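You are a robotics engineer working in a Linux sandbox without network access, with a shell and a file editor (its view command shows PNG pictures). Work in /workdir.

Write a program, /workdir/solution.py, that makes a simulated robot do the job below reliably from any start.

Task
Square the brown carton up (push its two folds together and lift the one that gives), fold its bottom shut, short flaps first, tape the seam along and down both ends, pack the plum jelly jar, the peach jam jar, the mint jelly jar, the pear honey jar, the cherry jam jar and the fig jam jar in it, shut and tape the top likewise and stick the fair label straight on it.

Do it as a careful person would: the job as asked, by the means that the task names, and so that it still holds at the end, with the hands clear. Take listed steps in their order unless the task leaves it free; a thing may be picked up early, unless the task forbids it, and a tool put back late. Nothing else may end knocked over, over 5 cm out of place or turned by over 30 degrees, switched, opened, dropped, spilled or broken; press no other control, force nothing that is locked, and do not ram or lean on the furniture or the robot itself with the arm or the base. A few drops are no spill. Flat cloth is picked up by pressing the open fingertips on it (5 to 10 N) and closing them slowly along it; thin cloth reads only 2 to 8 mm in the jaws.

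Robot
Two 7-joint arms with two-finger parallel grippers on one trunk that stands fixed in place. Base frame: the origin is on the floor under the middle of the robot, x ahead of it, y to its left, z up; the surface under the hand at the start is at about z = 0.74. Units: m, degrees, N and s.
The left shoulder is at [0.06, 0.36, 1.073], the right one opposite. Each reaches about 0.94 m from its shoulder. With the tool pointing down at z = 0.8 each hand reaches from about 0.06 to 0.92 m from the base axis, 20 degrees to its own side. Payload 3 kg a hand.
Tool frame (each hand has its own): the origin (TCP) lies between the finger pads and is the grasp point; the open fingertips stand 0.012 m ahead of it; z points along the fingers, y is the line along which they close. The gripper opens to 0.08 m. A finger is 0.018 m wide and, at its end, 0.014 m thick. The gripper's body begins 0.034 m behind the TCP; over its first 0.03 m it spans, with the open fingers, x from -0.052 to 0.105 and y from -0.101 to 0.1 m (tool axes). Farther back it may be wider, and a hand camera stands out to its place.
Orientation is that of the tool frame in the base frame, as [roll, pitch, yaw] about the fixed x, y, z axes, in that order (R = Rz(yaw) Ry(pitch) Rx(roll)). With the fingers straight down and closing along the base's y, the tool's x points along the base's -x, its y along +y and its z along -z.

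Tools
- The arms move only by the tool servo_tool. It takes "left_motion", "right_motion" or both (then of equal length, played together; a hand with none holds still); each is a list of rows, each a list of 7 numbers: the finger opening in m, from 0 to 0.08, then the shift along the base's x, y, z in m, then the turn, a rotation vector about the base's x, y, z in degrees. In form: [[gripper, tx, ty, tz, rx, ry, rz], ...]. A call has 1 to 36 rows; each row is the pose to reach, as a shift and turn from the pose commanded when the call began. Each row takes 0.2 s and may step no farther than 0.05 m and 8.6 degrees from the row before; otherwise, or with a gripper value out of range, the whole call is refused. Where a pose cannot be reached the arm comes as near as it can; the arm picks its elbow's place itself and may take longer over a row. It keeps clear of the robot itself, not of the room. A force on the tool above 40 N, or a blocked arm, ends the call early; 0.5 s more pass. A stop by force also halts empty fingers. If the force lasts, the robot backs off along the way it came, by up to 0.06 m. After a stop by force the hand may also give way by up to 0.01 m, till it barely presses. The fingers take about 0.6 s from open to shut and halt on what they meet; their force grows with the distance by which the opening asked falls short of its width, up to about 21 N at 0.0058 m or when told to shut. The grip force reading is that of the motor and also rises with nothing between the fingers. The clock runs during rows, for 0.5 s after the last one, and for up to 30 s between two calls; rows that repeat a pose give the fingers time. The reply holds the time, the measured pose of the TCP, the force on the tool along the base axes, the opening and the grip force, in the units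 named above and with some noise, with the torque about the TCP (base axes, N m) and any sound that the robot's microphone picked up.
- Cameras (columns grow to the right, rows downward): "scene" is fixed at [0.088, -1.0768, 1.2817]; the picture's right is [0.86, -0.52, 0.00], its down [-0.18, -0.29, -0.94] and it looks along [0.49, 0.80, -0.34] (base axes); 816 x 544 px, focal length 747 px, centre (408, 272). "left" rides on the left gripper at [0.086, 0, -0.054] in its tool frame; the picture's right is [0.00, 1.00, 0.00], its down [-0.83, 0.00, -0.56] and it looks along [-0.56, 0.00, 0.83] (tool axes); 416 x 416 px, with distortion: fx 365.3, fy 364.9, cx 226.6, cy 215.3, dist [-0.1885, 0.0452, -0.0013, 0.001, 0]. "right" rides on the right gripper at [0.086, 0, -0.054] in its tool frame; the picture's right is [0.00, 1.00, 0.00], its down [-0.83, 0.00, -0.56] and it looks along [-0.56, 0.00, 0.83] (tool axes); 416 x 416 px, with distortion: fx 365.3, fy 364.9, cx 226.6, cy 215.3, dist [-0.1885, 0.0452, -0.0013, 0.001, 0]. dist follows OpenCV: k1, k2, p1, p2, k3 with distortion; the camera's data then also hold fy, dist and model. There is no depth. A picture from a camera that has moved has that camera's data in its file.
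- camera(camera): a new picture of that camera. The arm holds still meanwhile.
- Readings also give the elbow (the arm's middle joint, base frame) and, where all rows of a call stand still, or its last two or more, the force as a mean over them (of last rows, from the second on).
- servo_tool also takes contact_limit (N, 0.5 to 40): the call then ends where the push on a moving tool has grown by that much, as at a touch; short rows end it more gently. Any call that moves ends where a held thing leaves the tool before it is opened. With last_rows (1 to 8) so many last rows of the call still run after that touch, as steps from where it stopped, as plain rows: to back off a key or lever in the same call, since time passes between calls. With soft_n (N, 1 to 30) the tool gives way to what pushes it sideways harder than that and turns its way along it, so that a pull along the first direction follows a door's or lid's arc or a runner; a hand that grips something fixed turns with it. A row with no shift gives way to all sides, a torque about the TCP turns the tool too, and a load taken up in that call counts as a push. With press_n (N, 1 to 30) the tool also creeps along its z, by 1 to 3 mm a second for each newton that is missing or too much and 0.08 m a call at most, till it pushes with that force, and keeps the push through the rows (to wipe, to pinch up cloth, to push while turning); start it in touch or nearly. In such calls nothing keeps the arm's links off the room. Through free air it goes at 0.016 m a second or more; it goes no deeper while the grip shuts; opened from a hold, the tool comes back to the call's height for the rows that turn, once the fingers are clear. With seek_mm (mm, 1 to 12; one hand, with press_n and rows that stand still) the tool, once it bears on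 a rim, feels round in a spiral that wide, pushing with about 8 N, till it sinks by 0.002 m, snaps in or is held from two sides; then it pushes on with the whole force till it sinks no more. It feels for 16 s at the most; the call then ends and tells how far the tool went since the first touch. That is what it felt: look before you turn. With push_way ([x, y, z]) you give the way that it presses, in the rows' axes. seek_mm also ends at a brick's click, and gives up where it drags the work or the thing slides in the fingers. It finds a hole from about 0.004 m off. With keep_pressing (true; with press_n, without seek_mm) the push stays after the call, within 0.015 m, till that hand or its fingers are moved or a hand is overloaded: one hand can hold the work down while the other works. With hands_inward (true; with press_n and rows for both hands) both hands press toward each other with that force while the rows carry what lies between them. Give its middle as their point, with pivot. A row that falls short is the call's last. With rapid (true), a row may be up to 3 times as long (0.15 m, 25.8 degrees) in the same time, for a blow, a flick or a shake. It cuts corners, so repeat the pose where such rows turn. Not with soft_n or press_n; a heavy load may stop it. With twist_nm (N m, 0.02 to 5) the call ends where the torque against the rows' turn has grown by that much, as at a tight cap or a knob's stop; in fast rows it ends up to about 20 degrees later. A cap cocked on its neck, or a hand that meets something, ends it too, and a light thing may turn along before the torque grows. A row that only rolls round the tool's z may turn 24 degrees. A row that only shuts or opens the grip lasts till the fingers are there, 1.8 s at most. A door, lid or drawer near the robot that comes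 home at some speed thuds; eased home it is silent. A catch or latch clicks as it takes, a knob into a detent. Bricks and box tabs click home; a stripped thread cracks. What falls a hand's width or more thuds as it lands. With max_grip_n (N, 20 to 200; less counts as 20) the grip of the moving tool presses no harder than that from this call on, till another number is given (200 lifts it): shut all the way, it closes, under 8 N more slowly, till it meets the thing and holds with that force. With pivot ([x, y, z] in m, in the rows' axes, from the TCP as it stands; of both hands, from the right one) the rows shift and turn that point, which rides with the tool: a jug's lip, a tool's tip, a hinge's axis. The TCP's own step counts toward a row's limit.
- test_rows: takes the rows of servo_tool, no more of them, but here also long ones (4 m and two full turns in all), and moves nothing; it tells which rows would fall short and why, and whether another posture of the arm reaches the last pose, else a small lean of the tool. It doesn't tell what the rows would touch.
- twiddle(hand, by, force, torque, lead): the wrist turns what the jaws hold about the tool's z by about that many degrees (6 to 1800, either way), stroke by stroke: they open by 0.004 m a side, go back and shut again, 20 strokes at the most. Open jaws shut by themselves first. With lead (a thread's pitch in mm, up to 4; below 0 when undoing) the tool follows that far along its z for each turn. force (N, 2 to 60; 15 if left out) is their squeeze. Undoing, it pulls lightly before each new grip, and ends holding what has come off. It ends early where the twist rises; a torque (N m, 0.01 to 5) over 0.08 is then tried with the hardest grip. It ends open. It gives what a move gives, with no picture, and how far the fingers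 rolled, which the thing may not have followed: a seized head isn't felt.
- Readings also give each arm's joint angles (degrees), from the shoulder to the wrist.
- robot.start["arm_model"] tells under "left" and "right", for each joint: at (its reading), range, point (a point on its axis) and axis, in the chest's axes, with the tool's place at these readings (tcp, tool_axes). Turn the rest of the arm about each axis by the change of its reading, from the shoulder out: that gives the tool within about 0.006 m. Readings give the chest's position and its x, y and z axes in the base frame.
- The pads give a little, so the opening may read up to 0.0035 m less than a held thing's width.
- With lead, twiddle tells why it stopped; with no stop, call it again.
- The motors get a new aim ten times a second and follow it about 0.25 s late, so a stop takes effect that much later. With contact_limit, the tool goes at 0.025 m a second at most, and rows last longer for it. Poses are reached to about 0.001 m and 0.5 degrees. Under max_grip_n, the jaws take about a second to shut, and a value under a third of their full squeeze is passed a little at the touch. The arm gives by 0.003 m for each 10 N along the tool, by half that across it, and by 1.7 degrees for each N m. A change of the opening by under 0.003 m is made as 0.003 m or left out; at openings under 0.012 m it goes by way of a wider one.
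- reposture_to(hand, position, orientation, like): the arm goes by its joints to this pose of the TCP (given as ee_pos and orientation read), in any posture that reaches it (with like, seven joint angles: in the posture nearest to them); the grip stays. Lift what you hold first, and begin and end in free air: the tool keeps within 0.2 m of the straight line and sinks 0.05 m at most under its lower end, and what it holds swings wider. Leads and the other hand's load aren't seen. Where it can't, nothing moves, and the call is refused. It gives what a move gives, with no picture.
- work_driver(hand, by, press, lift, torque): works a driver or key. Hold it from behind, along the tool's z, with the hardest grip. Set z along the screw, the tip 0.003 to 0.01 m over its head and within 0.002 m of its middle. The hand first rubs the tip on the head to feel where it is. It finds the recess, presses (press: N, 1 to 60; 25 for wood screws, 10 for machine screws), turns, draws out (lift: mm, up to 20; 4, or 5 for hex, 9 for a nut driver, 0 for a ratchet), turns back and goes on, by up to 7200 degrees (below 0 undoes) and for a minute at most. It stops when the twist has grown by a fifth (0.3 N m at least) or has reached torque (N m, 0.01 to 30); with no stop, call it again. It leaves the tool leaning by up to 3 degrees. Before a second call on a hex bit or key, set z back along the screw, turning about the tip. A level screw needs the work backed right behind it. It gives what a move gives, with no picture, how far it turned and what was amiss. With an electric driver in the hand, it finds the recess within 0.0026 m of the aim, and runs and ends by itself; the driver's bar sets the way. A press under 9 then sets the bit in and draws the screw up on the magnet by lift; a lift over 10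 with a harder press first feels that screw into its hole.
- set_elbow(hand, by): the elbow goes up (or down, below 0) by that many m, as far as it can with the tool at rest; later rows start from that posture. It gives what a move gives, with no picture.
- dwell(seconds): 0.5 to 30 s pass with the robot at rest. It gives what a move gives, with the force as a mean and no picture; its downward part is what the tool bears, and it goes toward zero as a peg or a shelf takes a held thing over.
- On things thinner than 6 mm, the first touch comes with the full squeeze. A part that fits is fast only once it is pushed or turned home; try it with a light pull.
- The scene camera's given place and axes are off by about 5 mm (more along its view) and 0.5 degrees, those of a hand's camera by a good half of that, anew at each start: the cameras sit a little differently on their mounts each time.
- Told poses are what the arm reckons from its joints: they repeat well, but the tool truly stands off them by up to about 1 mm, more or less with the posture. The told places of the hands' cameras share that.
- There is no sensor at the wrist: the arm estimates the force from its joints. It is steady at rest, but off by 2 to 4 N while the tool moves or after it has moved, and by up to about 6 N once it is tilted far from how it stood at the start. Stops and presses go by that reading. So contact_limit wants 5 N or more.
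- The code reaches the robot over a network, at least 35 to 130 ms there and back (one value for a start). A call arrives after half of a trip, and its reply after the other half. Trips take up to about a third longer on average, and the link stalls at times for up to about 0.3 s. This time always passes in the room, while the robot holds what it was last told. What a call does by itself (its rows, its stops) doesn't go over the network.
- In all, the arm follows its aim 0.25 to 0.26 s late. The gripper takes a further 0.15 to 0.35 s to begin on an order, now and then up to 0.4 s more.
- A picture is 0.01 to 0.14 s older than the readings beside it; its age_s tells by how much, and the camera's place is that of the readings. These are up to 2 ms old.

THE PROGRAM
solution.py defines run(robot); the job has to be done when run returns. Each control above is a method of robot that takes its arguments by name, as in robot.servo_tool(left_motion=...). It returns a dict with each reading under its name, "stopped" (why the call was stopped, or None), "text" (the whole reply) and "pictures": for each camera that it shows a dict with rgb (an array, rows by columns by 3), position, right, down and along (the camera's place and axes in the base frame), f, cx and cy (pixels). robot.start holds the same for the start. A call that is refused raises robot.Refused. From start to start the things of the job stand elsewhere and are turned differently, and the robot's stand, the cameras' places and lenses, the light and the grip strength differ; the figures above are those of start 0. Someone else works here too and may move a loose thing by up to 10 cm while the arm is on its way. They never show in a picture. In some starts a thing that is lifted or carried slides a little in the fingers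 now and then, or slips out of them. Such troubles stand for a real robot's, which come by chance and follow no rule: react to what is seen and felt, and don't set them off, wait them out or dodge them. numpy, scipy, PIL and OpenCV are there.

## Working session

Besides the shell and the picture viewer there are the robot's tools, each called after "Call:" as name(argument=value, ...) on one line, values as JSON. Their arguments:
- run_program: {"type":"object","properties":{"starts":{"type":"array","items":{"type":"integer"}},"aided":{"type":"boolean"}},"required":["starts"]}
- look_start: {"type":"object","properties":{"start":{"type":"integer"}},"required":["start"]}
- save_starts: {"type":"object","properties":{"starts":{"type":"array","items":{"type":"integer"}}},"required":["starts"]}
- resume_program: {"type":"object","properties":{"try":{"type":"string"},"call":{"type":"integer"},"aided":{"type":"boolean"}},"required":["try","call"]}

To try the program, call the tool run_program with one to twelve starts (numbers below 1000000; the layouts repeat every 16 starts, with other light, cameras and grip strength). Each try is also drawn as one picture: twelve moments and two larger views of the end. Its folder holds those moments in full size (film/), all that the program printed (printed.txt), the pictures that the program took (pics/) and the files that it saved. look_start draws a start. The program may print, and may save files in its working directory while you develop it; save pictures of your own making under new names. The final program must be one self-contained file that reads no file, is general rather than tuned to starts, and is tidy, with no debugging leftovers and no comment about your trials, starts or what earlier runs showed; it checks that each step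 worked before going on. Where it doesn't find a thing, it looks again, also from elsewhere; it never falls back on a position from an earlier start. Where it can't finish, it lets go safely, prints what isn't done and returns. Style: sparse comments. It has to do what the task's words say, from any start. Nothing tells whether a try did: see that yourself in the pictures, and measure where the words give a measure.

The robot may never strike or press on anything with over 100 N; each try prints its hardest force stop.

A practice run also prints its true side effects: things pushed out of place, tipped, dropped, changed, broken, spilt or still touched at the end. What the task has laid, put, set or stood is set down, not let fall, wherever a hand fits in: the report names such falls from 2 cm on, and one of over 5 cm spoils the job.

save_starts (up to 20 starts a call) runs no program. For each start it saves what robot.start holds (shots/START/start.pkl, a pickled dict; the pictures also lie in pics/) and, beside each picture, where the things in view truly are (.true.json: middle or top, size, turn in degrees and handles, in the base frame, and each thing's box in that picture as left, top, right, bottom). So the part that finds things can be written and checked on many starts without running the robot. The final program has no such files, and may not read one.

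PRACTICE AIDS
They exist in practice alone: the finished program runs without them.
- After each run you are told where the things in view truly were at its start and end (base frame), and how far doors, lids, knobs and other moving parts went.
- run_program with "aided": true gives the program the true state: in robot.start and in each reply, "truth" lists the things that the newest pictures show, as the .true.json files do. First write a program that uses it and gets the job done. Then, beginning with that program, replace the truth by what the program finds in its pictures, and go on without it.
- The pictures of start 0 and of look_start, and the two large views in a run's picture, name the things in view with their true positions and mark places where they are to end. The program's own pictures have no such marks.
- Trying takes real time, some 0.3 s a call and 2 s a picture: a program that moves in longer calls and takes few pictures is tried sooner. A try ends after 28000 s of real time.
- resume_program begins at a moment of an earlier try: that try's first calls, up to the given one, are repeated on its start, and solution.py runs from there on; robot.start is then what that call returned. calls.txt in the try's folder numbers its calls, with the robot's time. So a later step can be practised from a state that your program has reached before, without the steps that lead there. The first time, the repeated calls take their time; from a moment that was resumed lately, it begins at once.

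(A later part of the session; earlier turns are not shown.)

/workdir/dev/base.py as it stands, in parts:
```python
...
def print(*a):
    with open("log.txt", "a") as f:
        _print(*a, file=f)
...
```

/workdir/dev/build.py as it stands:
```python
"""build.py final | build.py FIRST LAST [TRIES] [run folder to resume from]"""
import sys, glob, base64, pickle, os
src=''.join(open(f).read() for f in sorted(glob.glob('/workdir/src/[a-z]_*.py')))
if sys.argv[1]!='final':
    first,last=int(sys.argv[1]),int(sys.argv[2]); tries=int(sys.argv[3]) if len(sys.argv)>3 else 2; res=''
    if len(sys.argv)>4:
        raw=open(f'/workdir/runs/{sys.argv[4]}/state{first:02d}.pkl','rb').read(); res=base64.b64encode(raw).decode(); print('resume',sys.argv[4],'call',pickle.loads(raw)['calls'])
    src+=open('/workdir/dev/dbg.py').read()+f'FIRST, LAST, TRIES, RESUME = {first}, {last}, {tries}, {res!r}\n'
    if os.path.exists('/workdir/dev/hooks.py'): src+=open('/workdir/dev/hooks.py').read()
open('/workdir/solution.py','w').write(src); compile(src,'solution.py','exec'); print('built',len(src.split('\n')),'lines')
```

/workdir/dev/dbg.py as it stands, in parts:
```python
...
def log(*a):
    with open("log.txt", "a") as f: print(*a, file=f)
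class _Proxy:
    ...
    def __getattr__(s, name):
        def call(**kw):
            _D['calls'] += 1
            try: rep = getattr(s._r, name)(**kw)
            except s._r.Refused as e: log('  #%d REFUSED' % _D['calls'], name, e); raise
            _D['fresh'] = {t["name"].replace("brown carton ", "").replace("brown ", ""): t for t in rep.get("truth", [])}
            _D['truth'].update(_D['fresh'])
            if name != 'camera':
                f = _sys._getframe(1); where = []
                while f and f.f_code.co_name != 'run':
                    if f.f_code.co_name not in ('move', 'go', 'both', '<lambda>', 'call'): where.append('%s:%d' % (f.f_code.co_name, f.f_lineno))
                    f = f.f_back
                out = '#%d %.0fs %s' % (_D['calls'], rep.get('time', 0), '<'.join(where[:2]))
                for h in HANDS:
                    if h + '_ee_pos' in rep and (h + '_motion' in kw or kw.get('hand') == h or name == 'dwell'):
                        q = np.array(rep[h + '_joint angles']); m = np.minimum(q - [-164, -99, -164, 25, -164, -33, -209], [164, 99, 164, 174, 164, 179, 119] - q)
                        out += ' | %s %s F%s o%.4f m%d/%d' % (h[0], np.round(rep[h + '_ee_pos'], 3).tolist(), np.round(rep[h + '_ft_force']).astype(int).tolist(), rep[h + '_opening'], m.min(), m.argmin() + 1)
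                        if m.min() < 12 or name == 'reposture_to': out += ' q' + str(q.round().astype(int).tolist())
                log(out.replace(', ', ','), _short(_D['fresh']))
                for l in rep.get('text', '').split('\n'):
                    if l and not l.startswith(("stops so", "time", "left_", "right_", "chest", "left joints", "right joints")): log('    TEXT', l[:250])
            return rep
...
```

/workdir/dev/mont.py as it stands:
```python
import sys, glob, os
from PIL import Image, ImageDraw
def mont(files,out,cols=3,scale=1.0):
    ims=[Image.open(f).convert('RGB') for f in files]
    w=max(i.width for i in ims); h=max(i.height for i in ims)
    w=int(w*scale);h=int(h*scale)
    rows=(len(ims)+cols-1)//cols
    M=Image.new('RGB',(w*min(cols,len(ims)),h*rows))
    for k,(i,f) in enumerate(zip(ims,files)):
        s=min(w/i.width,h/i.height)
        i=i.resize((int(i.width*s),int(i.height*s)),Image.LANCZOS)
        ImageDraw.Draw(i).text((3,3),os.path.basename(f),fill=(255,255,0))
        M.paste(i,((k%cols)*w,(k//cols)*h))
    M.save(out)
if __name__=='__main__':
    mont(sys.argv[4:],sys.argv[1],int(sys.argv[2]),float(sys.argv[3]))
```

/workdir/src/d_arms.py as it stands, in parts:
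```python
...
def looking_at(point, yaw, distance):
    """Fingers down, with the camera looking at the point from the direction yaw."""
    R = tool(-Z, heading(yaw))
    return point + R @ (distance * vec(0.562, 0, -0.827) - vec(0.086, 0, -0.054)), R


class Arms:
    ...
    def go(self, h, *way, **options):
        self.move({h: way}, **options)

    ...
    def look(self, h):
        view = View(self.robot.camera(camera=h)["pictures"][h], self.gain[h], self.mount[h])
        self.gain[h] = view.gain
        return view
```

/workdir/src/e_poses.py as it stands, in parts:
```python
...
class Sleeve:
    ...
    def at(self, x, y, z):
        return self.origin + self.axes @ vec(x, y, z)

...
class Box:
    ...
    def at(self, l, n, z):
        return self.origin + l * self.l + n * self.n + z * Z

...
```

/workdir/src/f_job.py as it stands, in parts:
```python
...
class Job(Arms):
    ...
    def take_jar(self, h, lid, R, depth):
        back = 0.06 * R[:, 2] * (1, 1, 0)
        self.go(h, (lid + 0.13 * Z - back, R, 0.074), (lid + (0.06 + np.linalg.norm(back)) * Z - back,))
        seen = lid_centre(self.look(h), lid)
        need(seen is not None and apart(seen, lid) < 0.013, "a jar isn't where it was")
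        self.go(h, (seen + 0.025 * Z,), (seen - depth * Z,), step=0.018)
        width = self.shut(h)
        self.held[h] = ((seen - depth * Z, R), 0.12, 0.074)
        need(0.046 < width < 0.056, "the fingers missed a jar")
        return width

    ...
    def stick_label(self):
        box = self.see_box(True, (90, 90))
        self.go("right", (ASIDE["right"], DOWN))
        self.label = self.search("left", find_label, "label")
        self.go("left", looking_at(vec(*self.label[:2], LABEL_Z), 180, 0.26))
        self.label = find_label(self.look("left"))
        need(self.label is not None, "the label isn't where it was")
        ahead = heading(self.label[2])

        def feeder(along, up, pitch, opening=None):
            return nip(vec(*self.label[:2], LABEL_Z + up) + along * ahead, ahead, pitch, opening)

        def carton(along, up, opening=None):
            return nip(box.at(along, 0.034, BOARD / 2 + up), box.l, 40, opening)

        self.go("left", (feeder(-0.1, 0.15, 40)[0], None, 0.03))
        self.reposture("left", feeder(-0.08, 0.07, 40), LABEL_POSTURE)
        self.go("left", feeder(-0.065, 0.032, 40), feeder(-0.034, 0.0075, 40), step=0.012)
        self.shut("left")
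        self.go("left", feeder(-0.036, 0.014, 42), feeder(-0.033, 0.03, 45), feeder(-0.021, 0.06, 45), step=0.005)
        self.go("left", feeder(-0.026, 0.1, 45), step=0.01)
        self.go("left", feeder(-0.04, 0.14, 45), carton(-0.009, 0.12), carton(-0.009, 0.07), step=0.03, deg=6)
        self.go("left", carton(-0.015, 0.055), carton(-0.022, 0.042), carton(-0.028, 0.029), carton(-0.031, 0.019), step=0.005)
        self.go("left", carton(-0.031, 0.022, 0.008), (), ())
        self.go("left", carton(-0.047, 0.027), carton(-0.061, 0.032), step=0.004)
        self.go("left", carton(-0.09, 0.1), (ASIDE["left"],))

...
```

```bash
cd /workdir/runs; awk '/STEP 8/,0' 059_start0/log.txt | cut -c1-200 | sed 's/<lambda>//; s/ fbf:[-0-9]*//; s/ bbf:[-0-9]*//; s/ lbf:[-0-9]*//; s/ rbf:[-0-9]*//; s/ bw:[-0-9]*//; s/ rw:[-0-9]*//' | grep -v -E "put_down:73[0-9]<pack|take_jar|overlook|scan:" | awk '/STEP 8/,/STEP 12/'
```

```text
=== STEP 8 turning the carton over, after call 238, real 282 s
  FIT@241 [ 0.6798 -0.0991] [-5.3 88.8 90.  90.  90.  90. ] share [0.89] sd [0.2 0.2] [0.2 0.2 8.  8.  8.  8. ] err [-1.5  0.1] dyaw -0.3  C[0.673,-0.173,0.859] -5.0/90 btf:1 ftf:1
#242 424s turn_over:991 | l [0.668,0.103,1.065] F[0,0,1] o0.0798 m66/4  C[0.673,-0.173,0.859] -5.0/90 btf:1 lw:90
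#243 427s reposture:521<turn_over:992 | l [0.696,0.07,1.001] F[-1,3,-1] o0.0798 m57/2 q[-19,41,35,96,68,67,-128]  C[0.673,-0.173,0.859] -5.0/90 btf:1
#244 429s turn_over:991 | r [0.631,-0.296,1.066] F[1,0,-1] o0.0800 m60/4  C[0.673,-0.173,0.859] -5.0/90 btf:1
#245 432s reposture:521<turn_over:992 | r [0.664,-0.268,1.002] F[-1,-2,1] o0.0800 m62/4 q[-27,27,19,111,75,80,-136]  C[0.673,-0.173,0.859] -5.0/90 btf:1 ftf:1
#246 434s turn_over:993 | l [0.689,-0.002,0.847] F[-1,3,-1] o0.0798 m38/2 | r [0.671,-0.196,0.847] F[1,-4,1] o0.0800 m52/2  C[0.673,-0.173,0.859] -5.0/90 btf:1 ftf:1
#247 436s turn_over:994 | l [0.689,-0.01,0.847] F[0,11,1] o0.0798 m37/2 | r [0.672,-0.188,0.847] F[0,-10,1] o0.0800 m52/2  C[0.674,-0.173,0.859] -5.0/90 btf:1 ftf:1
#248 437s turn_over:995 | l [0.689,-0.01,0.911] F[-1,10,0] o0.0798 m45/2 | r [0.673,-0.188,0.912] F[0,-9,-1] o0.0800 m60/2  C[0.674,-0.173,0.923] -5.0/90 btf:1 ftf:1
#249 444s turn_over:996 | l [0.689,-0.009,0.911] F[0,9,0] o0.0798 m48/2 | r [0.673,-0.187,0.911] F[0,-10,1] o0.0800 m61/2  C[0.674,-0.173,0.895] 174.0/90 btf:1 ftf:1 
#250 446s turn_over:997 | l [0.693,-0.056,0.815] F[1,10,-1] o0.0798 m32/2 | r [0.669,-0.233,0.815] F[-1,-10,2] o0.0800 m50/2  C[0.671,-0.218,0.799] 172.0/90 btf:1 ftf:1
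#251 449s turn_over:998 | l [0.694,-0.044,0.804] F[-1,3,-1] o0.0798 m31/2 | r [0.666,-0.245,0.804] F[0,-1,1] o0.0800 m48/2  C[0.67,-0.218,0.787] 172.0/90 btf:1 ftf:1
#252 451s turn_over:999 | l [0.704,0.023,1.012] F[1,3,1] o0.0798 m57/2 | r [0.656,-0.312,1.012] F[1,-3,0] o0.0800 m61/4  C[0.67,-0.218,0.787] 172.0/90 btf:1 ftf:1 ltf:0 rtf:0
#253 454s reposture:521<turn_over:1002 | l [0.575,0.006,1.175] F[0,0,1] o0.0798 m62/4 q[24,12,12,88,-2,80,-19]  C[0.67,-0.218,0.787] 172.0/90 btf:1 ftf:1 ltf:0 lw:90 rtf:0
#254 456s reposture:521<turn_over:1002 | r [0.575,-0.296,1.176] F[0,0,-1] o0.0800 m61/4 q[20,-8,-12,112,-2,76,-46]  C[0.67,-0.218,0.787] 172.0/90 btf:1 ftf:1 ltf:0 rtf:0
#255 458s wait:517 | l [0.575,0.006,1.175] F[0,0,1] o0.0798 m62/4 | r [0.575,-0.296,1.176] F[0,0,-1] o0.0800 m61/4  C[0.67,-0.218,0.787] 172.0/90 btf:1 ftf:1 ltf:0 rtf:0
=== STEP 9 opening the top, after call 255, real 356 s
  FIT@258 [ 0.6798 -0.1439] [-8.2 90.4  1.2 -0.1  2.6  2.1] share [0.91] sd [0.3 0.2] [0.2 0.2 0.4 0.7 0.4 0.4] err [-0.3  0.4] dyaw -0.2  C[0.67,-0.218,0.787] 172.0/90 btf:1 ftf:1
#259 462s settle:961<spread_flaps:1006 | l [0.69,-0.069,0.969] F[0,1,0] o0.0498 m41/4 | r [0.579,-0.45,1.1] F[1,0,0] o0.0800 m54/4  C[0.67,-0.218,0.787] 172.0/90 btf:1 ftf:1 ltf:0 lw:90 rtf:0 rw
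#260 464s settle:962<spread_flaps:1006 | l [0.69,-0.069,0.888] F[-1,2,0] o0.0498 m44/4  C[0.67,-0.218,0.787] 172.0/90 btf:1 ftf:1 ltf:0 rtf:0
#261 465s shut:513<settle:963 | l [0.69,-0.069,0.888] F[-1,1,0] o0.0034 m44/4  C[0.67,-0.218,0.788] 172.0/90 btf:-1 ftf:1 ltf:0 rtf:0
#262 467s settle:964<spread_flaps:1006 | l [0.69,-0.025,0.903] F[0,0,0] o0.0034 m53/4  C[0.671,-0.174,0.802] 172.0/90 btf:-2 ftf:1 ltf:0 rtf:0
#263 468s release_flap:949<settle:965 | l [0.69,-0.025,0.889] F[1,1,2] o0.0034 m53/4  C[0.671,-0.174,0.788] 172.0/90 btf:-2 ftf:1 ltf:0 rtf:0
#264 469s release_flap:950<settle:965 | l [0.69,-0.025,0.888] F[1,1,2] o0.0498 m53/4  C[0.671,-0.174,0.787] 172.0/90 btf:-2 ftf:1 ltf:0 rtf:0
#265 470s release_flap:951<settle:965 | l [0.69,-0.026,0.978] F[0,1,1] o0.0498 m50/4  C[0.671,-0.174,0.787] 172.0/90 btf:-2 ftf:1 ltf:0 lw:90 rtf:0
  FIT@268 [ 0.6808 -0.1001] [-7.9 90.1  0.6 -0.4 -0.4  1.1] share [0.91] sd [0.3 0.2] [0.2 0.2 0.4 0.8 0.5 0.4] err [-0.3  0.3] dyaw 0.1  C[0.671,-0.174,0.787] 172.0/90 btf:-2 ftf:
#269 476s spread_flaps:1008 | l [0.688,-0.047,0.969] F[0,1,1] o0.0596 m51/4 | r [0.674,-0.154,0.969] F[1,-1,0] o0.0601 m67/4  C[0.671,-0.174,0.787] 172.0/90 btf:-2 ftf:1 ltf:0 lw:90 rtf:0
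#270 480s spread_flaps:1009 | l [0.698,0.024,0.828] F[-1,2,7] o0.0596 m45/2 | r [0.664,-0.225,0.827] F[-2,0,6] o0.0596 m60/4  C[0.671,-0.174,0.787] 172.0/90 btf:-114 ftf:-114
#271 487s wait:517<spread_flaps:1010 | l [0.698,0.024,0.827] F[-1,1,6] o0.0596 m45/2 | r [0.664,-0.225,0.827] F[-1,0,6] o0.0598 m60/4  C[0.671,-0.174,0.787] 172.0/90 btf:-115 ftf:-
#272 490s spread_flaps:1011 | l [0.696,0.015,1.003] F[0,1,-1] o0.0596 m56/4 | r [0.665,-0.215,1.002] F[2,0,-1] o0.0601 m64/4  C[0.671,-0.174,0.787] 172.0/90 btf:-68 ftf:-67 ltf:0 lw:90 rtf:0
#273 492s spread_flaps:1008 | l [0.554,-0.081,0.961] F[0,1,1] o0.0596 m66/2 | r [0.794,-0.119,0.963] F[0,-1,-1] o0.0359 m47/4  C[0.671,-0.174,0.787] 172.0/90 btf:-68 ftf:-67 ltf:0 lw:90 rtf:0 r
#274 496s spread_flaps:1009 | l [0.49,-0.072,0.832] F[1,2,5] o0.0598 m55/4 | r [0.857,-0.126,0.838] F[0,-2,4] o0.0363 m32/4  C[0.663,-0.173,0.787] 173.0/90 ltf:-104 lw:90 rtf:-108 
#275 503s wait:517<spread_flaps:1010 | l [0.49,-0.072,0.832] F[1,2,4] o0.0598 m55/4 | r [0.857,-0.126,0.838] F[-1,-2,4] o0.0363 m32/4  C[0.663,-0.173,0.787] 173.0/90 ltf:-104 lw:90
#276 506s spread_flaps:1011 | l [0.502,-0.073,0.996] F[-1,0,0] o0.0596 m59/4 | r [0.845,-0.125,0.999] F[0,-1,0] o0.0359 m35/4  C[0.662,-0.173,0.787] 173.0/90 btf:-67 ftf:-67 ltf:-60 lw:90 rtf:-
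#277 507s wait:517 | l [0.501,-0.074,0.996] F[-1,0,0] o0.0596 m59/4 | r [0.845,-0.125,1.0] F[0,0,-1] o0.0359 m36/4  C[0.662,-0.173,0.787] 173.0/90 btf:-67 ftf:-67 ltf:-60 lw:90 rtf:-64
=== STEP 10 packing the jars, after call 277, real 444 s
  FIT@280 [ 0.6711 -0.0986] [ -7.4  90.3 -59.7 -62.8 -66.8 -65.7] share [0.81] sd [0.3 0.2] [0.1 0.3 0.9 2.7 0.5 0.4] err [-0.2  0.7] dyaw -0.4  C[0.662,-0.173,0.787] 173.0/90 btf:-67 fbf
#281 512s pack:851 | l [0.579,0.32,1.1] F[0,0,2] o0.0798 m52/4 | r [0.58,-0.45,1.1] F[0,0,-1] o0.0798 m54/4  C[0.662,-0.173,0.787] 173.0/90 btf:-67 ftf:-67
#290 521s name_jars:871<pack:852 | l [0.638,0.592,0.97] F[1,0,0] o0.0798 m65/4  C[0.662,-0.173,0.787] 173.0/90 
#292 524s name_jars:871<pack:852 | r [0.632,-0.792,0.97] F[0,-1,-1] o0.0798 m56/4  C[0.662,-0.173,0.787] 173.0/90 
#298 532s pack:858 | l [0.76,0.52,0.952] F[1,1,-2] o0.0517 m57/4  C[0.662,-0.173,0.787] 173.0/90 
#308 551s pack:858 | l [0.679,0.52,0.952] F[0,1,-1] o0.0508 m68/4  C[0.662,-0.173,0.787] 173.0/90 
#318 570s pack:858 | l [0.599,0.519,0.952] F[0,0,-1] o0.0508 m50/4  C[0.662,-0.173,0.787] 173.0/90 
#324 583s pack:856 | l [0.579,0.318,1.1] F[0,2,0] o0.0580 m52/4  C[0.662,-0.173,0.787] 173.0/90 
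#329 591s pack:858 | r [0.746,-0.722,0.952] F[0,1,-3] o0.0514 m31/4  C[0.662,-0.173,0.787] 173.0/90 
#339 610s pack:858 | r [0.597,-0.72,0.952] F[0,-1,-2] o0.0512 m69/2  C[0.662,-0.173,0.787] 172.0/90 
#349 629s pack:858 | r [0.671,-0.719,0.951] F[1,0,-3] o0.0512 m59/2  C[0.662,-0.173,0.787] 172.0/90 
#355 641s pack:863 | r [0.557,-0.124,1.049] F[1,-1,-1] o0.0800 m54/4  C[0.662,-0.173,0.787] 172.0/90 ftf:-67 ltf:-60 lw:90 rtf:-64
#356 642s wait:517 | l [0.58,0.318,1.1] F[2,1,0] o0.0580 m52/4 | r [0.558,-0.124,1.049] F[0,0,-1] o0.0800 m54/4  C[0.662,-0.173,0.787] 172.0/90 ftf:-67 ltf:-60 lw:90 
=== STEP 11 shutting the top, after call 356, real 675 s
  FIT@359 [ 0.6709 -0.0981] [ -7.5  90.4 -60.9 -63.6 -67.3 -66.3] share [0.8] sd [0.3 0.3] [0.2 0.4 0.9 2.6 0.5 0.4] err [-0.2  1.2] dyaw 0.5  C[0.662,-0.173,0.787] 172.0/90 btf:-68
#360 648s shut_top:1017 | l [0.53,-0.032,0.977] F[0,2,1] o0.0798 m56/4 | r [0.828,-0.166,0.975] F[1,0,-2] o0.0449 m41/4  C[0.662,-0.173,0.787] 172.0/90 btf:-68 ftf:-67 ltf:-60 lw:90 rtf:-
#361 650s shut_top:1018 | l [0.53,-0.032,0.857] F[2,1,1] o0.0798 m54/4 | r [0.828,-0.166,0.855] F[1,0,2] o0.0449 m43/2  C[0.662,-0.173,0.787] 172.0/90 btf:-68 ltf:-78 lw:90 rtf:-64
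#362 655s shut_top:1019 | l [0.649,-0.044,0.893] F[-2,0,2] o0.0800 m57/2 | r [0.709,-0.154,0.892] F[2,-2,1] o0.0451 m65/2  C[0.662,-0.173,0.787] 172.0/90 btf:-68 ftf:-67 ltf:41 lw:90 rtf:
#363 658s shut_top:1020 | l [0.677,-0.048,0.838] F[-4,2,6] o0.0800 m47/2 | r [0.681,-0.151,0.838] F[1,0,3] o0.0451 m63/2  C[0.662,-0.173,0.787] 172.0/90 btf:-68 ftf:-67 ltf:97 lw:9
#364 661s shut_top:1024 | r [0.65,-0.259,0.845] F[1,-1,0] o0.0601 m57/4  C[0.662,-0.173,0.787] 172.0/90 btf:-68 ftf:-67 ltf:96 rtf:96
#365 666s shut_top:1025 | r [0.667,-0.128,0.87] F[1,-5,3] o0.0601 m64/4  C[0.662,-0.173,0.787] 172.0/90 btf:-68 ftf:65 ltf:96 rtf:96
#366 668s shut_top:1024 | l [0.691,0.063,0.845] F[0,2,1] o0.0598 m52/2  C[0.662,-0.173,0.787] 172.0/90 btf:-68 ftf:65 ltf:88 lw:90 rtf:88
#367 670s shut_top:1025 | l [0.685,0.012,0.891] F[1,4,0] o0.0598 m54/2  C[0.662,-0.173,0.787] 172.0/90 btf:-24 ftf:65 ltf:88 lw:90 rtf:88
#368 672s shut_top:1026 | r [0.668,-0.122,0.851] F[0,-4,5] o0.0598 m65/4  C[0.662,-0.173,0.787] 172.0/90 btf:-24 ftf:89 ltf:90 rtf:90
#369 676s shut_top:1027 | l [0.673,-0.074,0.853] F[1,4,6] o0.0596 m44/2  C[0.662,-0.173,0.787] 172.0/90 btf:86 ftf:89 ltf:90 rtf:90
#370 683s wait:517<shut_top:1028 | l [0.673,-0.074,0.853] F[0,4,6] o0.0598 m44/2 | r [0.668,-0.121,0.85] F[1,-4,4] o0.0601 m65/4  C[0.662,-0.173,0.787] 172.0/90 btf:87 ftf:89 ltf:9
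#371 686s shut_top:1029 | l [0.68,-0.03,0.984] F[0,1,1] o0.0598 m59/2 | r [0.662,-0.167,0.985] F[1,-1,0] o0.0601 m61/4  C[0.662,-0.173,0.787] 172.0/90 btf:37 ftf:41 ltf:86 lw:90 rtf:86 rw
#372 687s wait:517 | l [0.68,-0.03,0.985] F[0,1,1] o0.0598 m59/2 | r [0.662,-0.167,0.985] F[1,-1,0] o0.0601 m61/4  C[0.662,-0.173,0.787] 172.0/90 btf:37 ftf:41 ltf:86 lw:90 rtf:86
=== STEP 12 taping the top, after call 372, real 783 s
```

View /workdir/runs/059_start0/film.png

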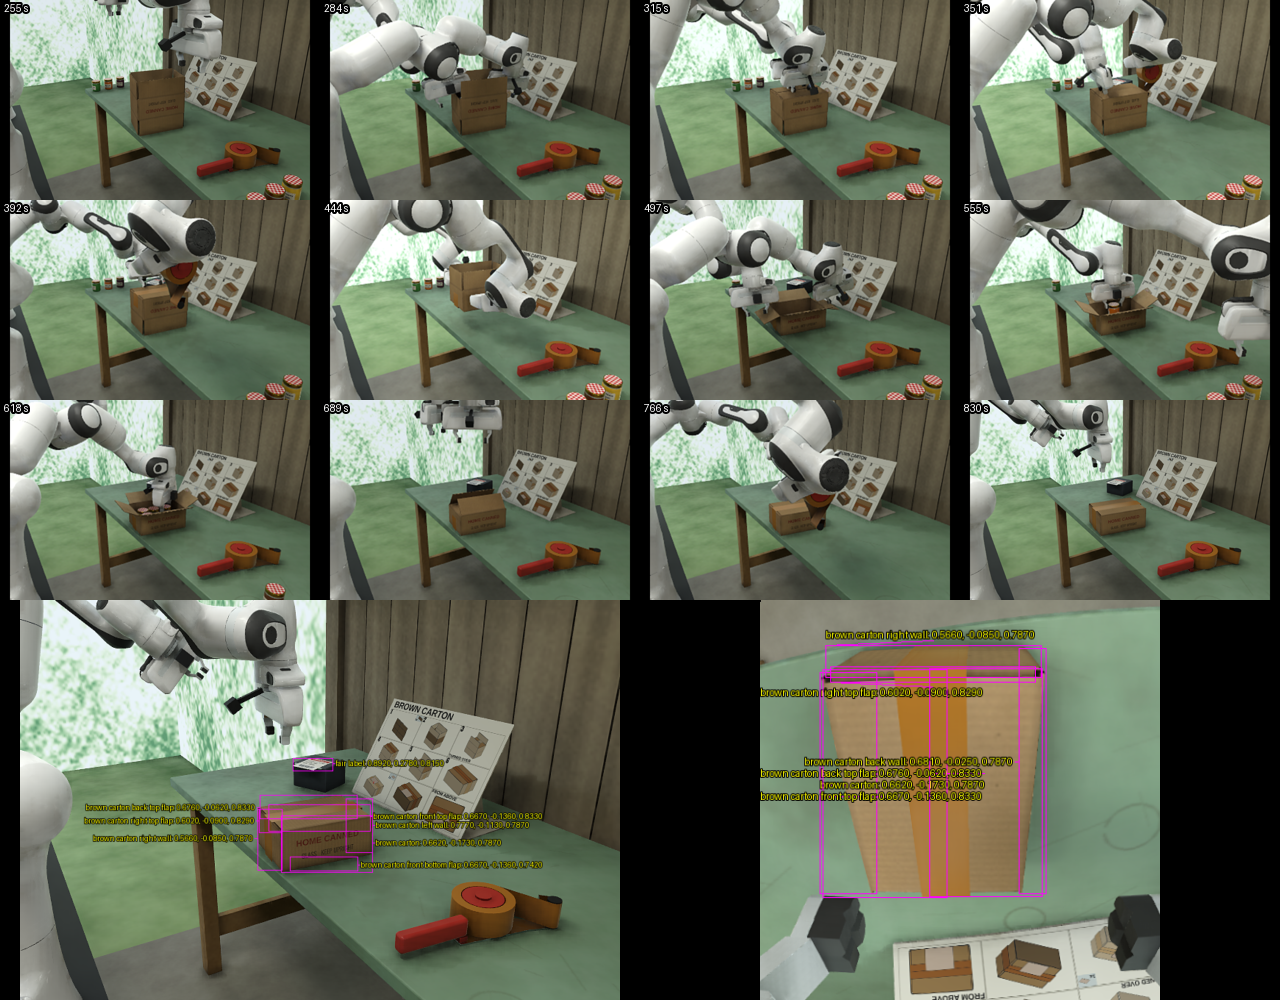

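```bash
cd /workdir/runs; awk '/STEP 13/,0' 059_start0/log.txt | cut -c1-170 | sed 's/ C\[.*//' ; grep -c . 059_start0/log.txt; grep -n "TEXT\|FIT" 059_start0/log.txt | sed -n 1,60p | cut -c1-130 | awk -F: '$1>230' | head -20; grep -n "def lab" -A14 ../dev/steps.py ../runs/053_start0/solution.py | head -40; tail -30 053_start0/solution.py
```

```text
=== STEP 13 laying the label, after call 428, real 1058 s
#429 791s overlook:767<see_box:786 | l [0.565,0.052,1.152] F[0,2,1] o0.0800 m74/4 | r [0.565,-0.249,1.15] F[2,0,-1] o0.0798 m58/4 
  FIT@431 [ 0.6713 -0.0983] [-7.5 90.3 90.  90.  90.  90. ] share [0.86] sd [0.3 0.2] [0.2 0.3 8.  8.  8.  8. ] err [-0.  1.] dyaw -0.5 
#432 794s stick_label:1120 | r [0.58,-0.45,1.1] F[-2,0,-1] o0.0798 m54/4 
#433 796s scan:742<search:746 | l [0.599,0.25,1.161] F[0,1,2] o0.0800 m66/4 
  FIT@434 [0.8877 0.2782] [23.5] share [0.78] sd [0.8 0.6] [1.] err [-2.3  1.2] dyaw -0.5 
#435 798s stick_label:1122 | l [0.827,0.277,0.976] F[1,0,1] o0.0800 m31/4 
  FIT@436 [0.8889 0.2785] [23.7] share [0.76] sd [0.3 0.3] [0.5] err [-1.1  1.5] dyaw -0.3 
#437 800s stick_label:1133 | l [0.788,0.234,0.973] F[0,0,2] o0.0302 m47/4 
#438 802s reposture:521<stick_label:1134 | l [0.807,0.243,0.894] F[1,-1,1] o0.0302 m58/2 q[-4,41,17,95,-97,32,22] 
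#439 804s stick_label:1135 | l [0.845,0.259,0.834] F[-14,0,11] o0.0307 m45/2 
#440 806s shut:513<stick_label:1136 | l [0.85,0.261,0.83] F[2,1,3] o0.0000 m44/2 
#441 810s stick_label:1137 | l [0.861,0.266,0.883] F[1,1,0] o0.0000 m48/2 
#442 811s stick_label:1138 | l [0.857,0.264,0.923] F[2,0,2] o0.0000 m52/2 
#443 815s stick_label:1139 | l [0.658,-0.063,0.912] F[1,1,2] o0.0000 m59/5 
#444 818s stick_label:1140 | l [0.636,-0.06,0.861] F[0,0,1] o0.0000 m51/5 
#445 820s stick_label:1141 | l [0.636,-0.06,0.863] F[0,1,1] o0.0080 m52/5 
#446 822s stick_label:1142 | l [0.606,-0.056,0.874] F[0,0,2] o0.0080 m52/5 
#447 825s stick_label:1143 | l [0.58,0.32,1.1] F[3,1,1] o0.0080 m17/6 
#448 826s wait:517 | l [0.58,0.32,1.1] F[3,0,1] o0.0080 m17/6 | r [0.58,-0.45,1.1] F[0,0,-2] o0.0798 m54/4 
=== STEP 14 pressing the label on, after call 448, real 1104 s
#449 830s press_label:1148 | r [0.605,-0.056,1.011] F[0,1,-1] o0.0798 m67/4 
!!! TROUBLE in pressing the label on: the label isn't on the carton
264
236:  FIT@421 [ 0.671  -0.0986] [-7.5 90.3 90.  90.  78.5 74.3] share [0.88, 0.91, 0.79] sd [0.3 0.2] [0.2 0.3 8.  8.  1.7 2.8] er
244:  FIT@431 [ 0.6713 -0.0983] [-7.5 90.3 90.  90.  90.  90. ] share [0.86] sd [0.3 0.2] [0.2 0.3 8.  8.  8.  8. ] err [-0.  1.] 
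247:  FIT@434 [0.8877 0.2782] [23.5] share [0.78] sd [0.8 0.6] [1.] err [-2.3  1.2] dyaw -0.5 
249:  FIT@436 [0.8889 0.2785] [23.7] share [0.76] sd [0.3 0.3] [0.5] err [-1.1  1.5] dyaw -0.3 
../dev/steps.py:332:def lab(E, u, th, g=None):
../dev/steps.py-333-    """Fingertips' meeting edge at E, fingers along u and pitched down by th, closing in the upright plane."""
../dev/steps.py-334-    z = u * cosd(th) - Z * sind(th); y = Z * cosd(th) + u * sind(th)
../dev/steps.py-335-    return (E - 0.012 * z, np.column_stack([np.cross(y, z), y, z]), g)
../dev/steps.py-336-def lt(b):
../dev/steps.py-337-    for t in b.last.get('truth', []):
../dev/steps.py-338-        if 'label' in t['name']: print('      ', t['name'], t['centre'], t['size'], t['yaw'], t['tilt'], t.get('foot_top_z'))
--
../runs/053_start0/solution.py:492:def lab(E, u, th, g=None):
../runs/053_start0/solution.py-493-    """Fingertips' meeting edge at E, fingers along u and pitched down by th, closing in the upright plane."""
../runs/053_start0/solution.py-494-    z = u * cosd(th) - Z * sind(th); y = Z * cosd(th) + u * sind(th)
../runs/053_start0/solution.py-495-    return (E - 0.012 * z, np.column_stack([np.cross(y, z), y, z]), g)
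../runs/053_start0/solution.py-496-def lt(b):
../runs/053_start0/solution.py-497-    for t in b.last.get('truth', []):
../runs/053_start0/solution.py-498-        if 'label' in t['name']: print('      ', t['name'], t['centre'], t['size'], t['yaw'], t['tilt'], t.get('foot_top_z'))
../runs/053_start0/solution.py-499-def run(robot):
../runs/053_start0/solution.py-500-    b = Bot(robot); show(b,'s')
../runs/053_start0/solution.py-501-    c=vec(0.89,0.277,0.815); u=turn(Z,24)@X; v=np.cross(Z,u)
../runs/053_start0/solution.py-502-    E=c-0.036*u
../runs/053_start0/solution.py-503-    P=lab(E,u,40,0.03)
../runs/053_start0/solution.py-504-    p,R=b.pose('left'); b.go('left',(vec(0.6,0.3,1.05),DOWN,0.03),step=0.05,deg=8.5)
../runs/053_start0/solution.py-505-    repost(b,'left',P[0]-0.06*P[1][:,2]+0.03*Z,P[1],[0,54,10,81,-92,27,17]); show(b,'rep',['left'])
../runs/053_start0/solution.py-506-    watch(b,'right',vec(0.80,0.05,0.97),c-0.03*u); show(b,'w',['right'])
    for pen in (0.002, 0.004, 0.006, 0.008, 0.010):
        if 'snap' in b.last['text']: break
        b.go('right', roller(B, -END - r + pen, -0.055, 40)); showt(b, 'cut%.0f' % (pen * 1000))
    b.go('right', roller(B, -END - r - 0.03, -0.055, 40), step=0.01); showt(b, 'off')
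    b.go('right', roller(B, -END - r - 0.03, 0.05, 30), step=0.03); showt(b, 'up')
    b.go('right', (vec(0.5, -0.40, 1.1),), step=0.03); showt(b, 'away')
    b.go('left', up(beside(B, 0.0, TOP), 0.05), up(beside(B, 0.0, TOP), 0.15))
def lab(E, u, th, g=None):
    """Fingertips' meeting edge at E, fingers along u and pitched down by th, closing in the upright plane."""
    z = u * cosd(th) - Z * sind(th); y = Z * cosd(th) + u * sind(th)
    return (E - 0.012 * z, np.column_stack([np.cross(y, z), y, z]), g)
def lt(b):
    for t in b.last.get('truth', []):
        if 'label' in t['name']: print('      ', t['name'], t['centre'], t['size'], t['yaw'], t['tilt'], t.get('foot_top_z'))
def run(robot):
    b = Bot(robot); show(b,'s')
    c=vec(0.89,0.277,0.815); u=turn(Z,24)@X; v=np.cross(Z,u)
    E=c-0.036*u
    P=lab(E,u,40,0.03)
    p,R=b.pose('left'); b.go('left',(vec(0.6,0.3,1.05),DOWN,0.03),step=0.05,deg=8.5)
    repost(b,'left',P[0]-0.06*P[1][:,2]+0.03*Z,P[1],[0,54,10,81,-92,27,17]); show(b,'rep',['left'])
    watch(b,'right',vec(0.80,0.05,0.97),c-0.03*u); show(b,'w',['right'])
    b.go('left',(P[0]-0.04*P[1][:,2],)); b.look('left')
    b.go('left',P,step=0.01); show(b,'at',['left']); b.look('right'); b.look('left')
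    b.go('left',(None,None,0.0)); show(b,'grip',['left']); lt(b); b.look('right'); b.look('left')
    b.go('left',lab(E+0.012*Z-0.002*u,u,42),step=0.004); show(b,'up1',['left']); lt(b); b.look('right')
    b.go('left',lab(E+0.03*Z+0.003*u,u,45),step=0.004); show(b,'up2',['left']); lt(b); b.look('right')
    b.go('left',lab(E+0.06*Z+0.015*u,u,45),step=0.006); show(b,'up3',['left']); lt(b); b.look('right')
    b.go('left',lab(E+0.10*Z+0.01*u,u,45),step=0.01); show(b,'up4',['left']); lt(b); b.look('right');b.look('left')
    b.last=robot.dwell(seconds=0.5)
```

```bash
cd /workdir/runs; cat 053_start0/log.txt 2>/dev/null | cut -c1-220 | head -30; cat 053_start0/printed.txt | cut -c1-200 | head -30; ls 053_start0/pics | grep png; ls 059_start0/pics | tail -6
```

```text
s l [0.5494, 0.2499, 1.1003] [179.9, -0.1, 179.9] F [1.4, 0.1, 1.0] op 0.0703 0.0 q [-12, -10, 23, 124, 4, 65, 9]
s r [0.6599, -0.1005, 1.0501] [179.9, 0.0, 170.1] F [0.4, -1.3, -0.8] op 0.08 0.1 q [15, 20, 9, 96, -3, 65, 35]
rep l [0.8071, 0.24, 0.8915] [129.8, -0.2, 113.8] F [1.4, 0.5, 2.1] op 0.0302 0.0 q [4, 40, 8, 95, -93, 29, 22]
w r [0.8149, 0.1009, 0.8837] [-151.5, -89.5, 45.4] F [1.1, -2.9, 0.4] op 0.08 0.1 q [6, 80, 40, 49, 78, 42, 48]
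at l [0.8485, 0.2591, 0.8224] [130.3, 0.1, 114.0] F [1.0, 1.4, 1.6] op 0.0302 0.0 q [3, 54, 6, 81, -94, 26, 21]
grip l [0.8495, 0.2593, 0.8314] [129.3, 0.2, 113.9] F [-2.7, 3.2, 13.7] op 0.0029 21.1 q [3, 53, 6, 81, -95, 27, 22]
       fair label [0.892, 0.278, 0.823] [0.076, 0.1, 0.0] -66.0 0 [0.815, 0.831]
       label feeder [0.92, 0.29, 0.777] [0.12, 0.118, 0.075] -66.0 0 [0.74, 0.815]
up1 l [0.847, 0.2577, 0.8368] [131.6, 0.2, 114.1] F [2.2, 1.8, 6.2] op 0.0004 20.4 q [2, 52, 8, 82, -90, 27, 18]
       fair label [0.888, 0.275, 0.826] [0.076, 0.1, 0.0] -66.0 3 [0.815, 0.838]
       label feeder [0.92, 0.29, 0.777] [0.12, 0.118, 0.075] -66.0 0 [0.74, 0.815]
up2 l [0.8515, 0.2608, 0.8533] [135.0, 0.1, 114.3] F [-0.4, 1.4, 1.4] op 0.0004 20.6 q [-1, 51, 11, 82, -83, 27, 8]
       fair label [0.891, 0.278, 0.834] [0.076, 0.1, 0.0] -66.0 21 [0.815, 0.854]
       label feeder [0.92, 0.29, 0.777] [0.12, 0.118, 0.075] -66.0 0 [0.74, 0.815]
up3 l [0.8631, 0.2655, 0.8836] [135.0, 0.1, 114.4] F [0.7, 2.1, 0.2] op 0.0004 20.3 q [-2, 50, 12, 81, -79, 28, 3]
       fair label [0.895, 0.28, 0.85] [0.076, 0.1, 0.0] -66.0 44 [0.815, 0.884]
       label feeder [0.92, 0.29, 0.777] [0.12, 0.118, 0.075] -66.0 0 [0.74, 0.815]
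up4 l [0.8578, 0.2628, 0.9231] [135.0, 0.1, 114.3] F [1.3, 1.7, 2.1] op 0.0004 20.1 q [-3, 45, 14, 84, -76, 30, 0]
       fair label [0.886, 0.275, 0.885] [0.076, 0.1, 0.0] -66.0 52 [0.846, 0.924]
       label feeder [0.92, 0.29, 0.777] [0.12, 0.118, 0.075] -66.0 0 [0.74, 0.815]
475_left.png
477_right.png
478_left.png
480_right.png
481_left.png
483_right.png
485_right.png
487_right.png
489_right.png
490_left.png
487_left.json
487_left.png
489_left.json
489_left.png
504_right.json
504_right.png
```

```bash
cd /workdir
python - <<'E'
def sub(f,a,b,n=1):
    s=open(f).read(); assert s.count(a)>=1,(f,a); open(f,'w').write(s.replace(a,b))
sub('src/f_job.py','''        self.go("left", feeder(-0.065, 0.032, 40), feeder(-0.034, 0.0075, 40), step=0.012)
''','''        self.go("left", feeder(-0.066, 0.02, 40), feeder(-0.035, -0.001, 40), feeder(-0.035, 0.0075, 40), step=0.012)
''')
sub('src/f_job.py','''        self.go("left", feeder(-0.04, 0.14, 45), carton(-0.009, 0.12), carton(-0.009, 0.07), step=0.03, deg=6)
''','''        self.go("left", feeder(-0.04, 0.14, 45), carton(-0.009, 0.12), carton(-0.009, 0.085), step=0.03, deg=6)
        self.go("right", looking_at(box.at(0.02, 0.034, 0.055), box.yaw - 70, 0.25))
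        self.look("right"), self.look("left")
        self.go("left", carton(-0.009, 0.07))
''')
E
python dev/dry.py 0 13; python dev/build.py 13 14 1 059_start0
```

```text
13 laying the label t=39 {'left': (18, 6, 471, [-12, -9, 3, 132, -121, -15, 21]), 'right': (43, 4, 92, [0, -10, 6, 131, 1, 59, -3])}
calls 17
resume 059_start0 call 428
built 1277 lines
```

Call:
resume_program(try="059_start0", call=428, aided=true)

```text
start 0: the program ran to its end; ended at 859 s after 34 calls; force stops 2, the hardest at 42 N; side effects: none; picture: runs/060_start0/film.png
truly, at the start (base frame, m): brown carton middle [0.719, 0.002, 0.742], turned -93.0 degrees; plum jelly jar middle [0.672, 0.185, 0.772], turned -42.0 degrees; brown carton inside top [0.679, 0.004, 0.816], turned -93.0 degrees; peach jam jar middle [0.768, 0.168, 0.772], turned -33.0 degrees; mint jelly jar middle [0.875, 0.124, 0.772], turned -79.0 degrees; pear honey jar middle [0.666, -0.368, 0.772], turned -82.0 degrees; cherry jam jar middle [0.765, -0.307, 0.772], turned -82.0 degrees; fig jam jar middle [0.758, -0.384, 0.772], turned -98.0 degrees; fair label middle [0.89, 0.277, 0.815], turned -66.0 degrees; brown carton right bottom flap middle [0.632, -0.171, 0.744], turned to -0.0 degrees (shut 90.0, open 0.0); brown carton back bottom flap middle [0.63, -0.139, 0.751], turned to 0.0 degrees (shut 90.0, open 0.0); brown carton left bottom flap middle [0.642, 0.039, 0.748], turned to 0.0 degrees (shut 90.0, open 0.0); brown carton right wall middle [0.711, -0.175, 0.744], turned to 2.0 degrees (shut 90.0, open 0.0); brown carton left wall middle [0.72, 0.035, 0.748], turned to 2.0 degrees (shut 90.0, open 0.0); brown carton back wall middle [0.712, -0.142, 0.751], turned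 to 178.0 degrees (shut 90.0, open 0.0); label feeder middle [0.92, 0.29, 0.777], turned -66.0 degrees
truly, at the end (base frame, m): brown carton middle [0.662, -0.175, 0.787], turned 172.0 degrees; mint jelly jar middle [0.601, 0.542, 0.772], turned -78.0 degrees; fair label middle [0.683, -0.069, 0.835], turned -98.0 degrees; red tape gun middle [0.73, -0.517, 0.769], turned -7.0 degrees; brown carton front top flap middle [0.668, -0.138, 0.833], turned to 90.3 degrees (shut 90.0, open 0.0)
truly, parts that move: brown carton right bottom flap turns from 90 (shut) to 0 (open) degrees: -0 at the start, -0 to 94.7 on the way, 89.7 at the end; brown carton back bottom flap turns from 90 (shut) to 0 (open) degrees: 0 at the start, 0 to 90.6 on the way, 90 at the end; brown carton left bottom flap turns from 90 (shut) to 0 (open) degrees: 0 at the start, 0 to 93.9 on the way, 89.7 at the end; brown carton right wall turns from 90 (shut) to 0 (open) degrees: 2 at the start, 2 to 89.9 on the way, 89.6 at the end; brown carton left wall turns from 90 (shut) to 0 (open) degrees: 2 at the start, 2 to 89.9 on the way, 89.6 at the end; brown carton back wall turns from 90 (shut) to 0 (open) degrees: 178 at the start, 90.1 to 178 on the way, 90.4 at the end; brown carton front bottom flap turns from 90 (shut) to 0 (open) degrees: 50.9 at the start, 50.9 to 90.6 on the way, 90 at the end; brown carton front top flap turns from 90 (shut) to 0 (open) degrees: 1 at the start, -114.7 to 90.3 on the way, 90.3 at the end
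```

```bash
cd /workdir/runs; cut -c1-170 060_start0/log.txt | sed 's/ C\[.*//'; ls 060_start0/pics | grep png | tail -5; cd 060_start0; python ../../dev/mont.py /workdir/v/a.png 3 1.0 $(ls pics/*.png | tail -3)
```

```text
=== STEP 13 laying the label, after call 428, real 912 s
#429 788s overlook:767<see_box:786 | l [0.57,0.051,1.157] F[0,1,1] o0.0798 m73/4 | r [0.565,-0.25,1.157] F[1,0,-1] o0.0798 m59/4 
  FIT@431 [ 0.6726 -0.1005] [-8.3 90.1 90.  90.  90.  90. ] share [0.87] sd [0.3 0.2] [0.2 0.3 8.  8.  8.  8. ] err [-0.1  1. ] dyaw -0.3 
#432 791s stick_label:1120 | r [0.579,-0.451,1.106] F[0,1,0] o0.0798 m54/4 
#433 793s scan:742<search:746 | l [0.604,0.248,1.166] F[0,0,0] o0.0798 m58/3 
  FIT@434 [0.8871 0.2777] [23.6] share [0.83] sd [0.8 0.6] [1.] err [-2.9  0.7] dyaw -0.4 
#435 795s stick_label:1122 | l [0.83,0.276,0.982] F[1,0,1] o0.0798 m34/4 
  FIT@436 [0.8888 0.2776] [23.6] share [0.93] sd [0.3 0.3] [0.5] err [-1.2  0.6] dyaw -0.4 
#437 797s stick_label:1133 | l [0.793,0.232,0.978] F[0,1,1] o0.0302 m48/2 
#438 799s reposture:521<stick_label:1134 | l [0.807,0.241,0.893] F[1,0,2] o0.0302 m57/2 q[-3,41,16,95,-97,32,22] 
#439 802s stick_label:1135 | l [0.848,0.261,0.829] F[1,-1,1] o0.0302 m45/2 
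#440 804s shut:513<stick_label:1136 | l [0.848,0.26,0.837] F[-5,1,12] o0.0004 m45/2 
#441 807s stick_label:1137 | l [0.862,0.267,0.883] F[1,-1,0] o0.0002 m48/2 
#442 808s stick_label:1138 | l [0.857,0.264,0.923] F[1,1,1] o0.0002 m53/2 
#443 812s stick_label:1139 | l [0.66,-0.064,0.926] F[1,0,1] o0.0002 m60/5 
#444 816s stick_label:1140 | r [0.708,-0.125,1.047] F[0,0,-1] o0.0798 m59/4 
#447 818s stick_label:1142 | l [0.66,-0.064,0.913] F[0,1,1] o0.0002 m58/5 
#448 821s stick_label:1143 | l [0.639,-0.06,0.861] F[3,-2,1] o0.0002 m50/5 
#449 822s stick_label:1144 | l [0.638,-0.06,0.864] F[1,0,1] o0.0086 m50/5 
#450 824s stick_label:1145 | l [0.608,-0.056,0.874] F[2,0,1] o0.0086 m50/5 
#451 827s stick_label:1146 | l [0.58,0.32,1.1] F[0,1,1] o0.0086 m17/6 
#452 828s wait:517 | l [0.58,0.32,1.1] F[0,2,2] o0.0086 m17/6 | r [0.708,-0.124,1.047] F[0,0,0] o0.0798 m59/4 
=== STEP 14 pressing the label on, after call 452, real 996 s
#453 832s press_label:1151 | r [0.606,-0.058,1.017] F[1,0,0] o0.0798 m68/4 
  FIT@454 [ 0.6834 -0.0682] [-7.8] share [1.0] sd [0.3 0.2] [0.4] err [0.4 0.8] dyaw 0.2 
#455 835s press_label:1157 | r [0.72,-0.074,0.873] F[0,0,-1] o0.0399 m55/2 
#456 843s press_label:1158 | r [0.646,-0.063,0.85] F[0,0,0] o0.0399 m63/2 
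#457 844s press_label:1158 | r [0.646,-0.063,0.861] F[-1,0,-3] o0.0399 m64/2 
#458 845s press_label:1157 | r [0.72,-0.073,0.873] F[-1,0,-1] o0.0000 m55/2 
#459 853s press_label:1158 | r [0.646,-0.064,0.85] F[0,0,0] o0.0000 m63/2 
#460 854s press_label:1158 | r [0.646,-0.063,0.861] F[0,-1,-2] o0.0000 m64/2 
#461 858s press_label:1159 | r [0.58,-0.449,1.106] F[0,-1,-1] o0.0796 m54/4 
#462 859s wait:517 | l [0.58,0.32,1.1] F[1,2,1] o0.0086 m18/6 | r [0.58,-0.449,1.106] F[0,0,-1] o0.0796 m54/4 
=== STEP 15 end, after call 462, real 1036 s
489_left.png
491_left.png
501_right.png
502_left.png
510_right.png
```

View /workdir/v/a.png

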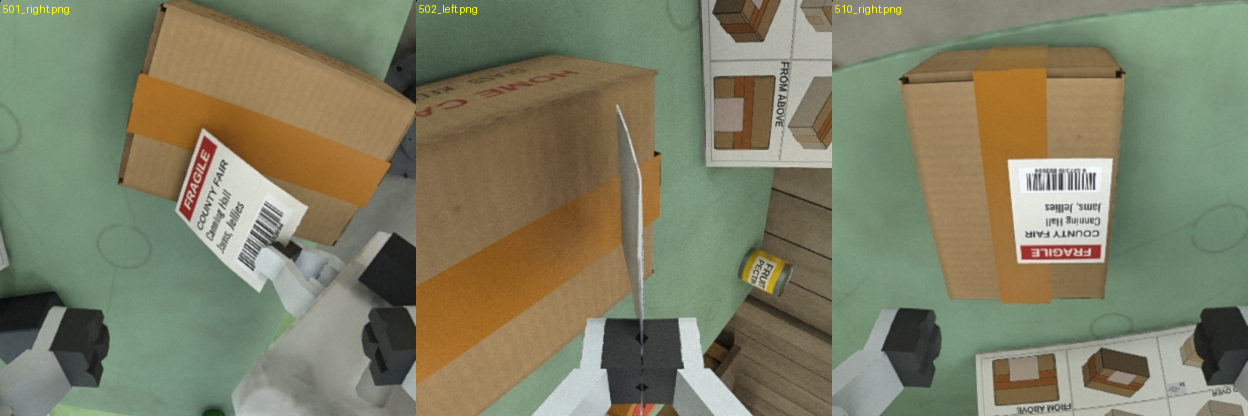

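```bash
cd /workdir
python - <<'E'
def sub(f,a,b,n=1):
    s=open(f).read(); assert s.count(a)>=1,(f,a); open(f,'w').write(s.replace(a,b))
sub('src/f_job.py','''        self.go(h, (seen + 0.025 * Z,), (seen - depth * Z,), step=0.018)
''','''        self.go(h, (seen + 0.022 * Z,), step=0.025)
        self.go(h, (seen - depth * Z,), contact_limit=12)
''')
E
cat > dev/brief.py <<'E'
"""brief.py RUN... : troubles, sounds and the last lines of dev logs"""
import sys,re,glob
for pat in sys.argv[1:]:
  for d in sorted(glob.glob('/workdir/runs/'+pat+'*')):
    L=open(d+'/log.txt').read().split('\n'); print('##',d.split('/')[-1],[l for l in L if l.startswith('===')][-1][4:])
    for i,l in enumerate(L):
        if l.startswith('!!!') or 'thud' in l or 'REFUSED' in l:
            j=max(k for k in range(i) if L[k].startswith('#')); print('  ',re.sub(r' [a-z]{2,3}:-?\d+','',L[j])[:170]); print('     ',l[:200])
E
python dev/build.py 0 14 3
```

```text
built 1278 lines
```

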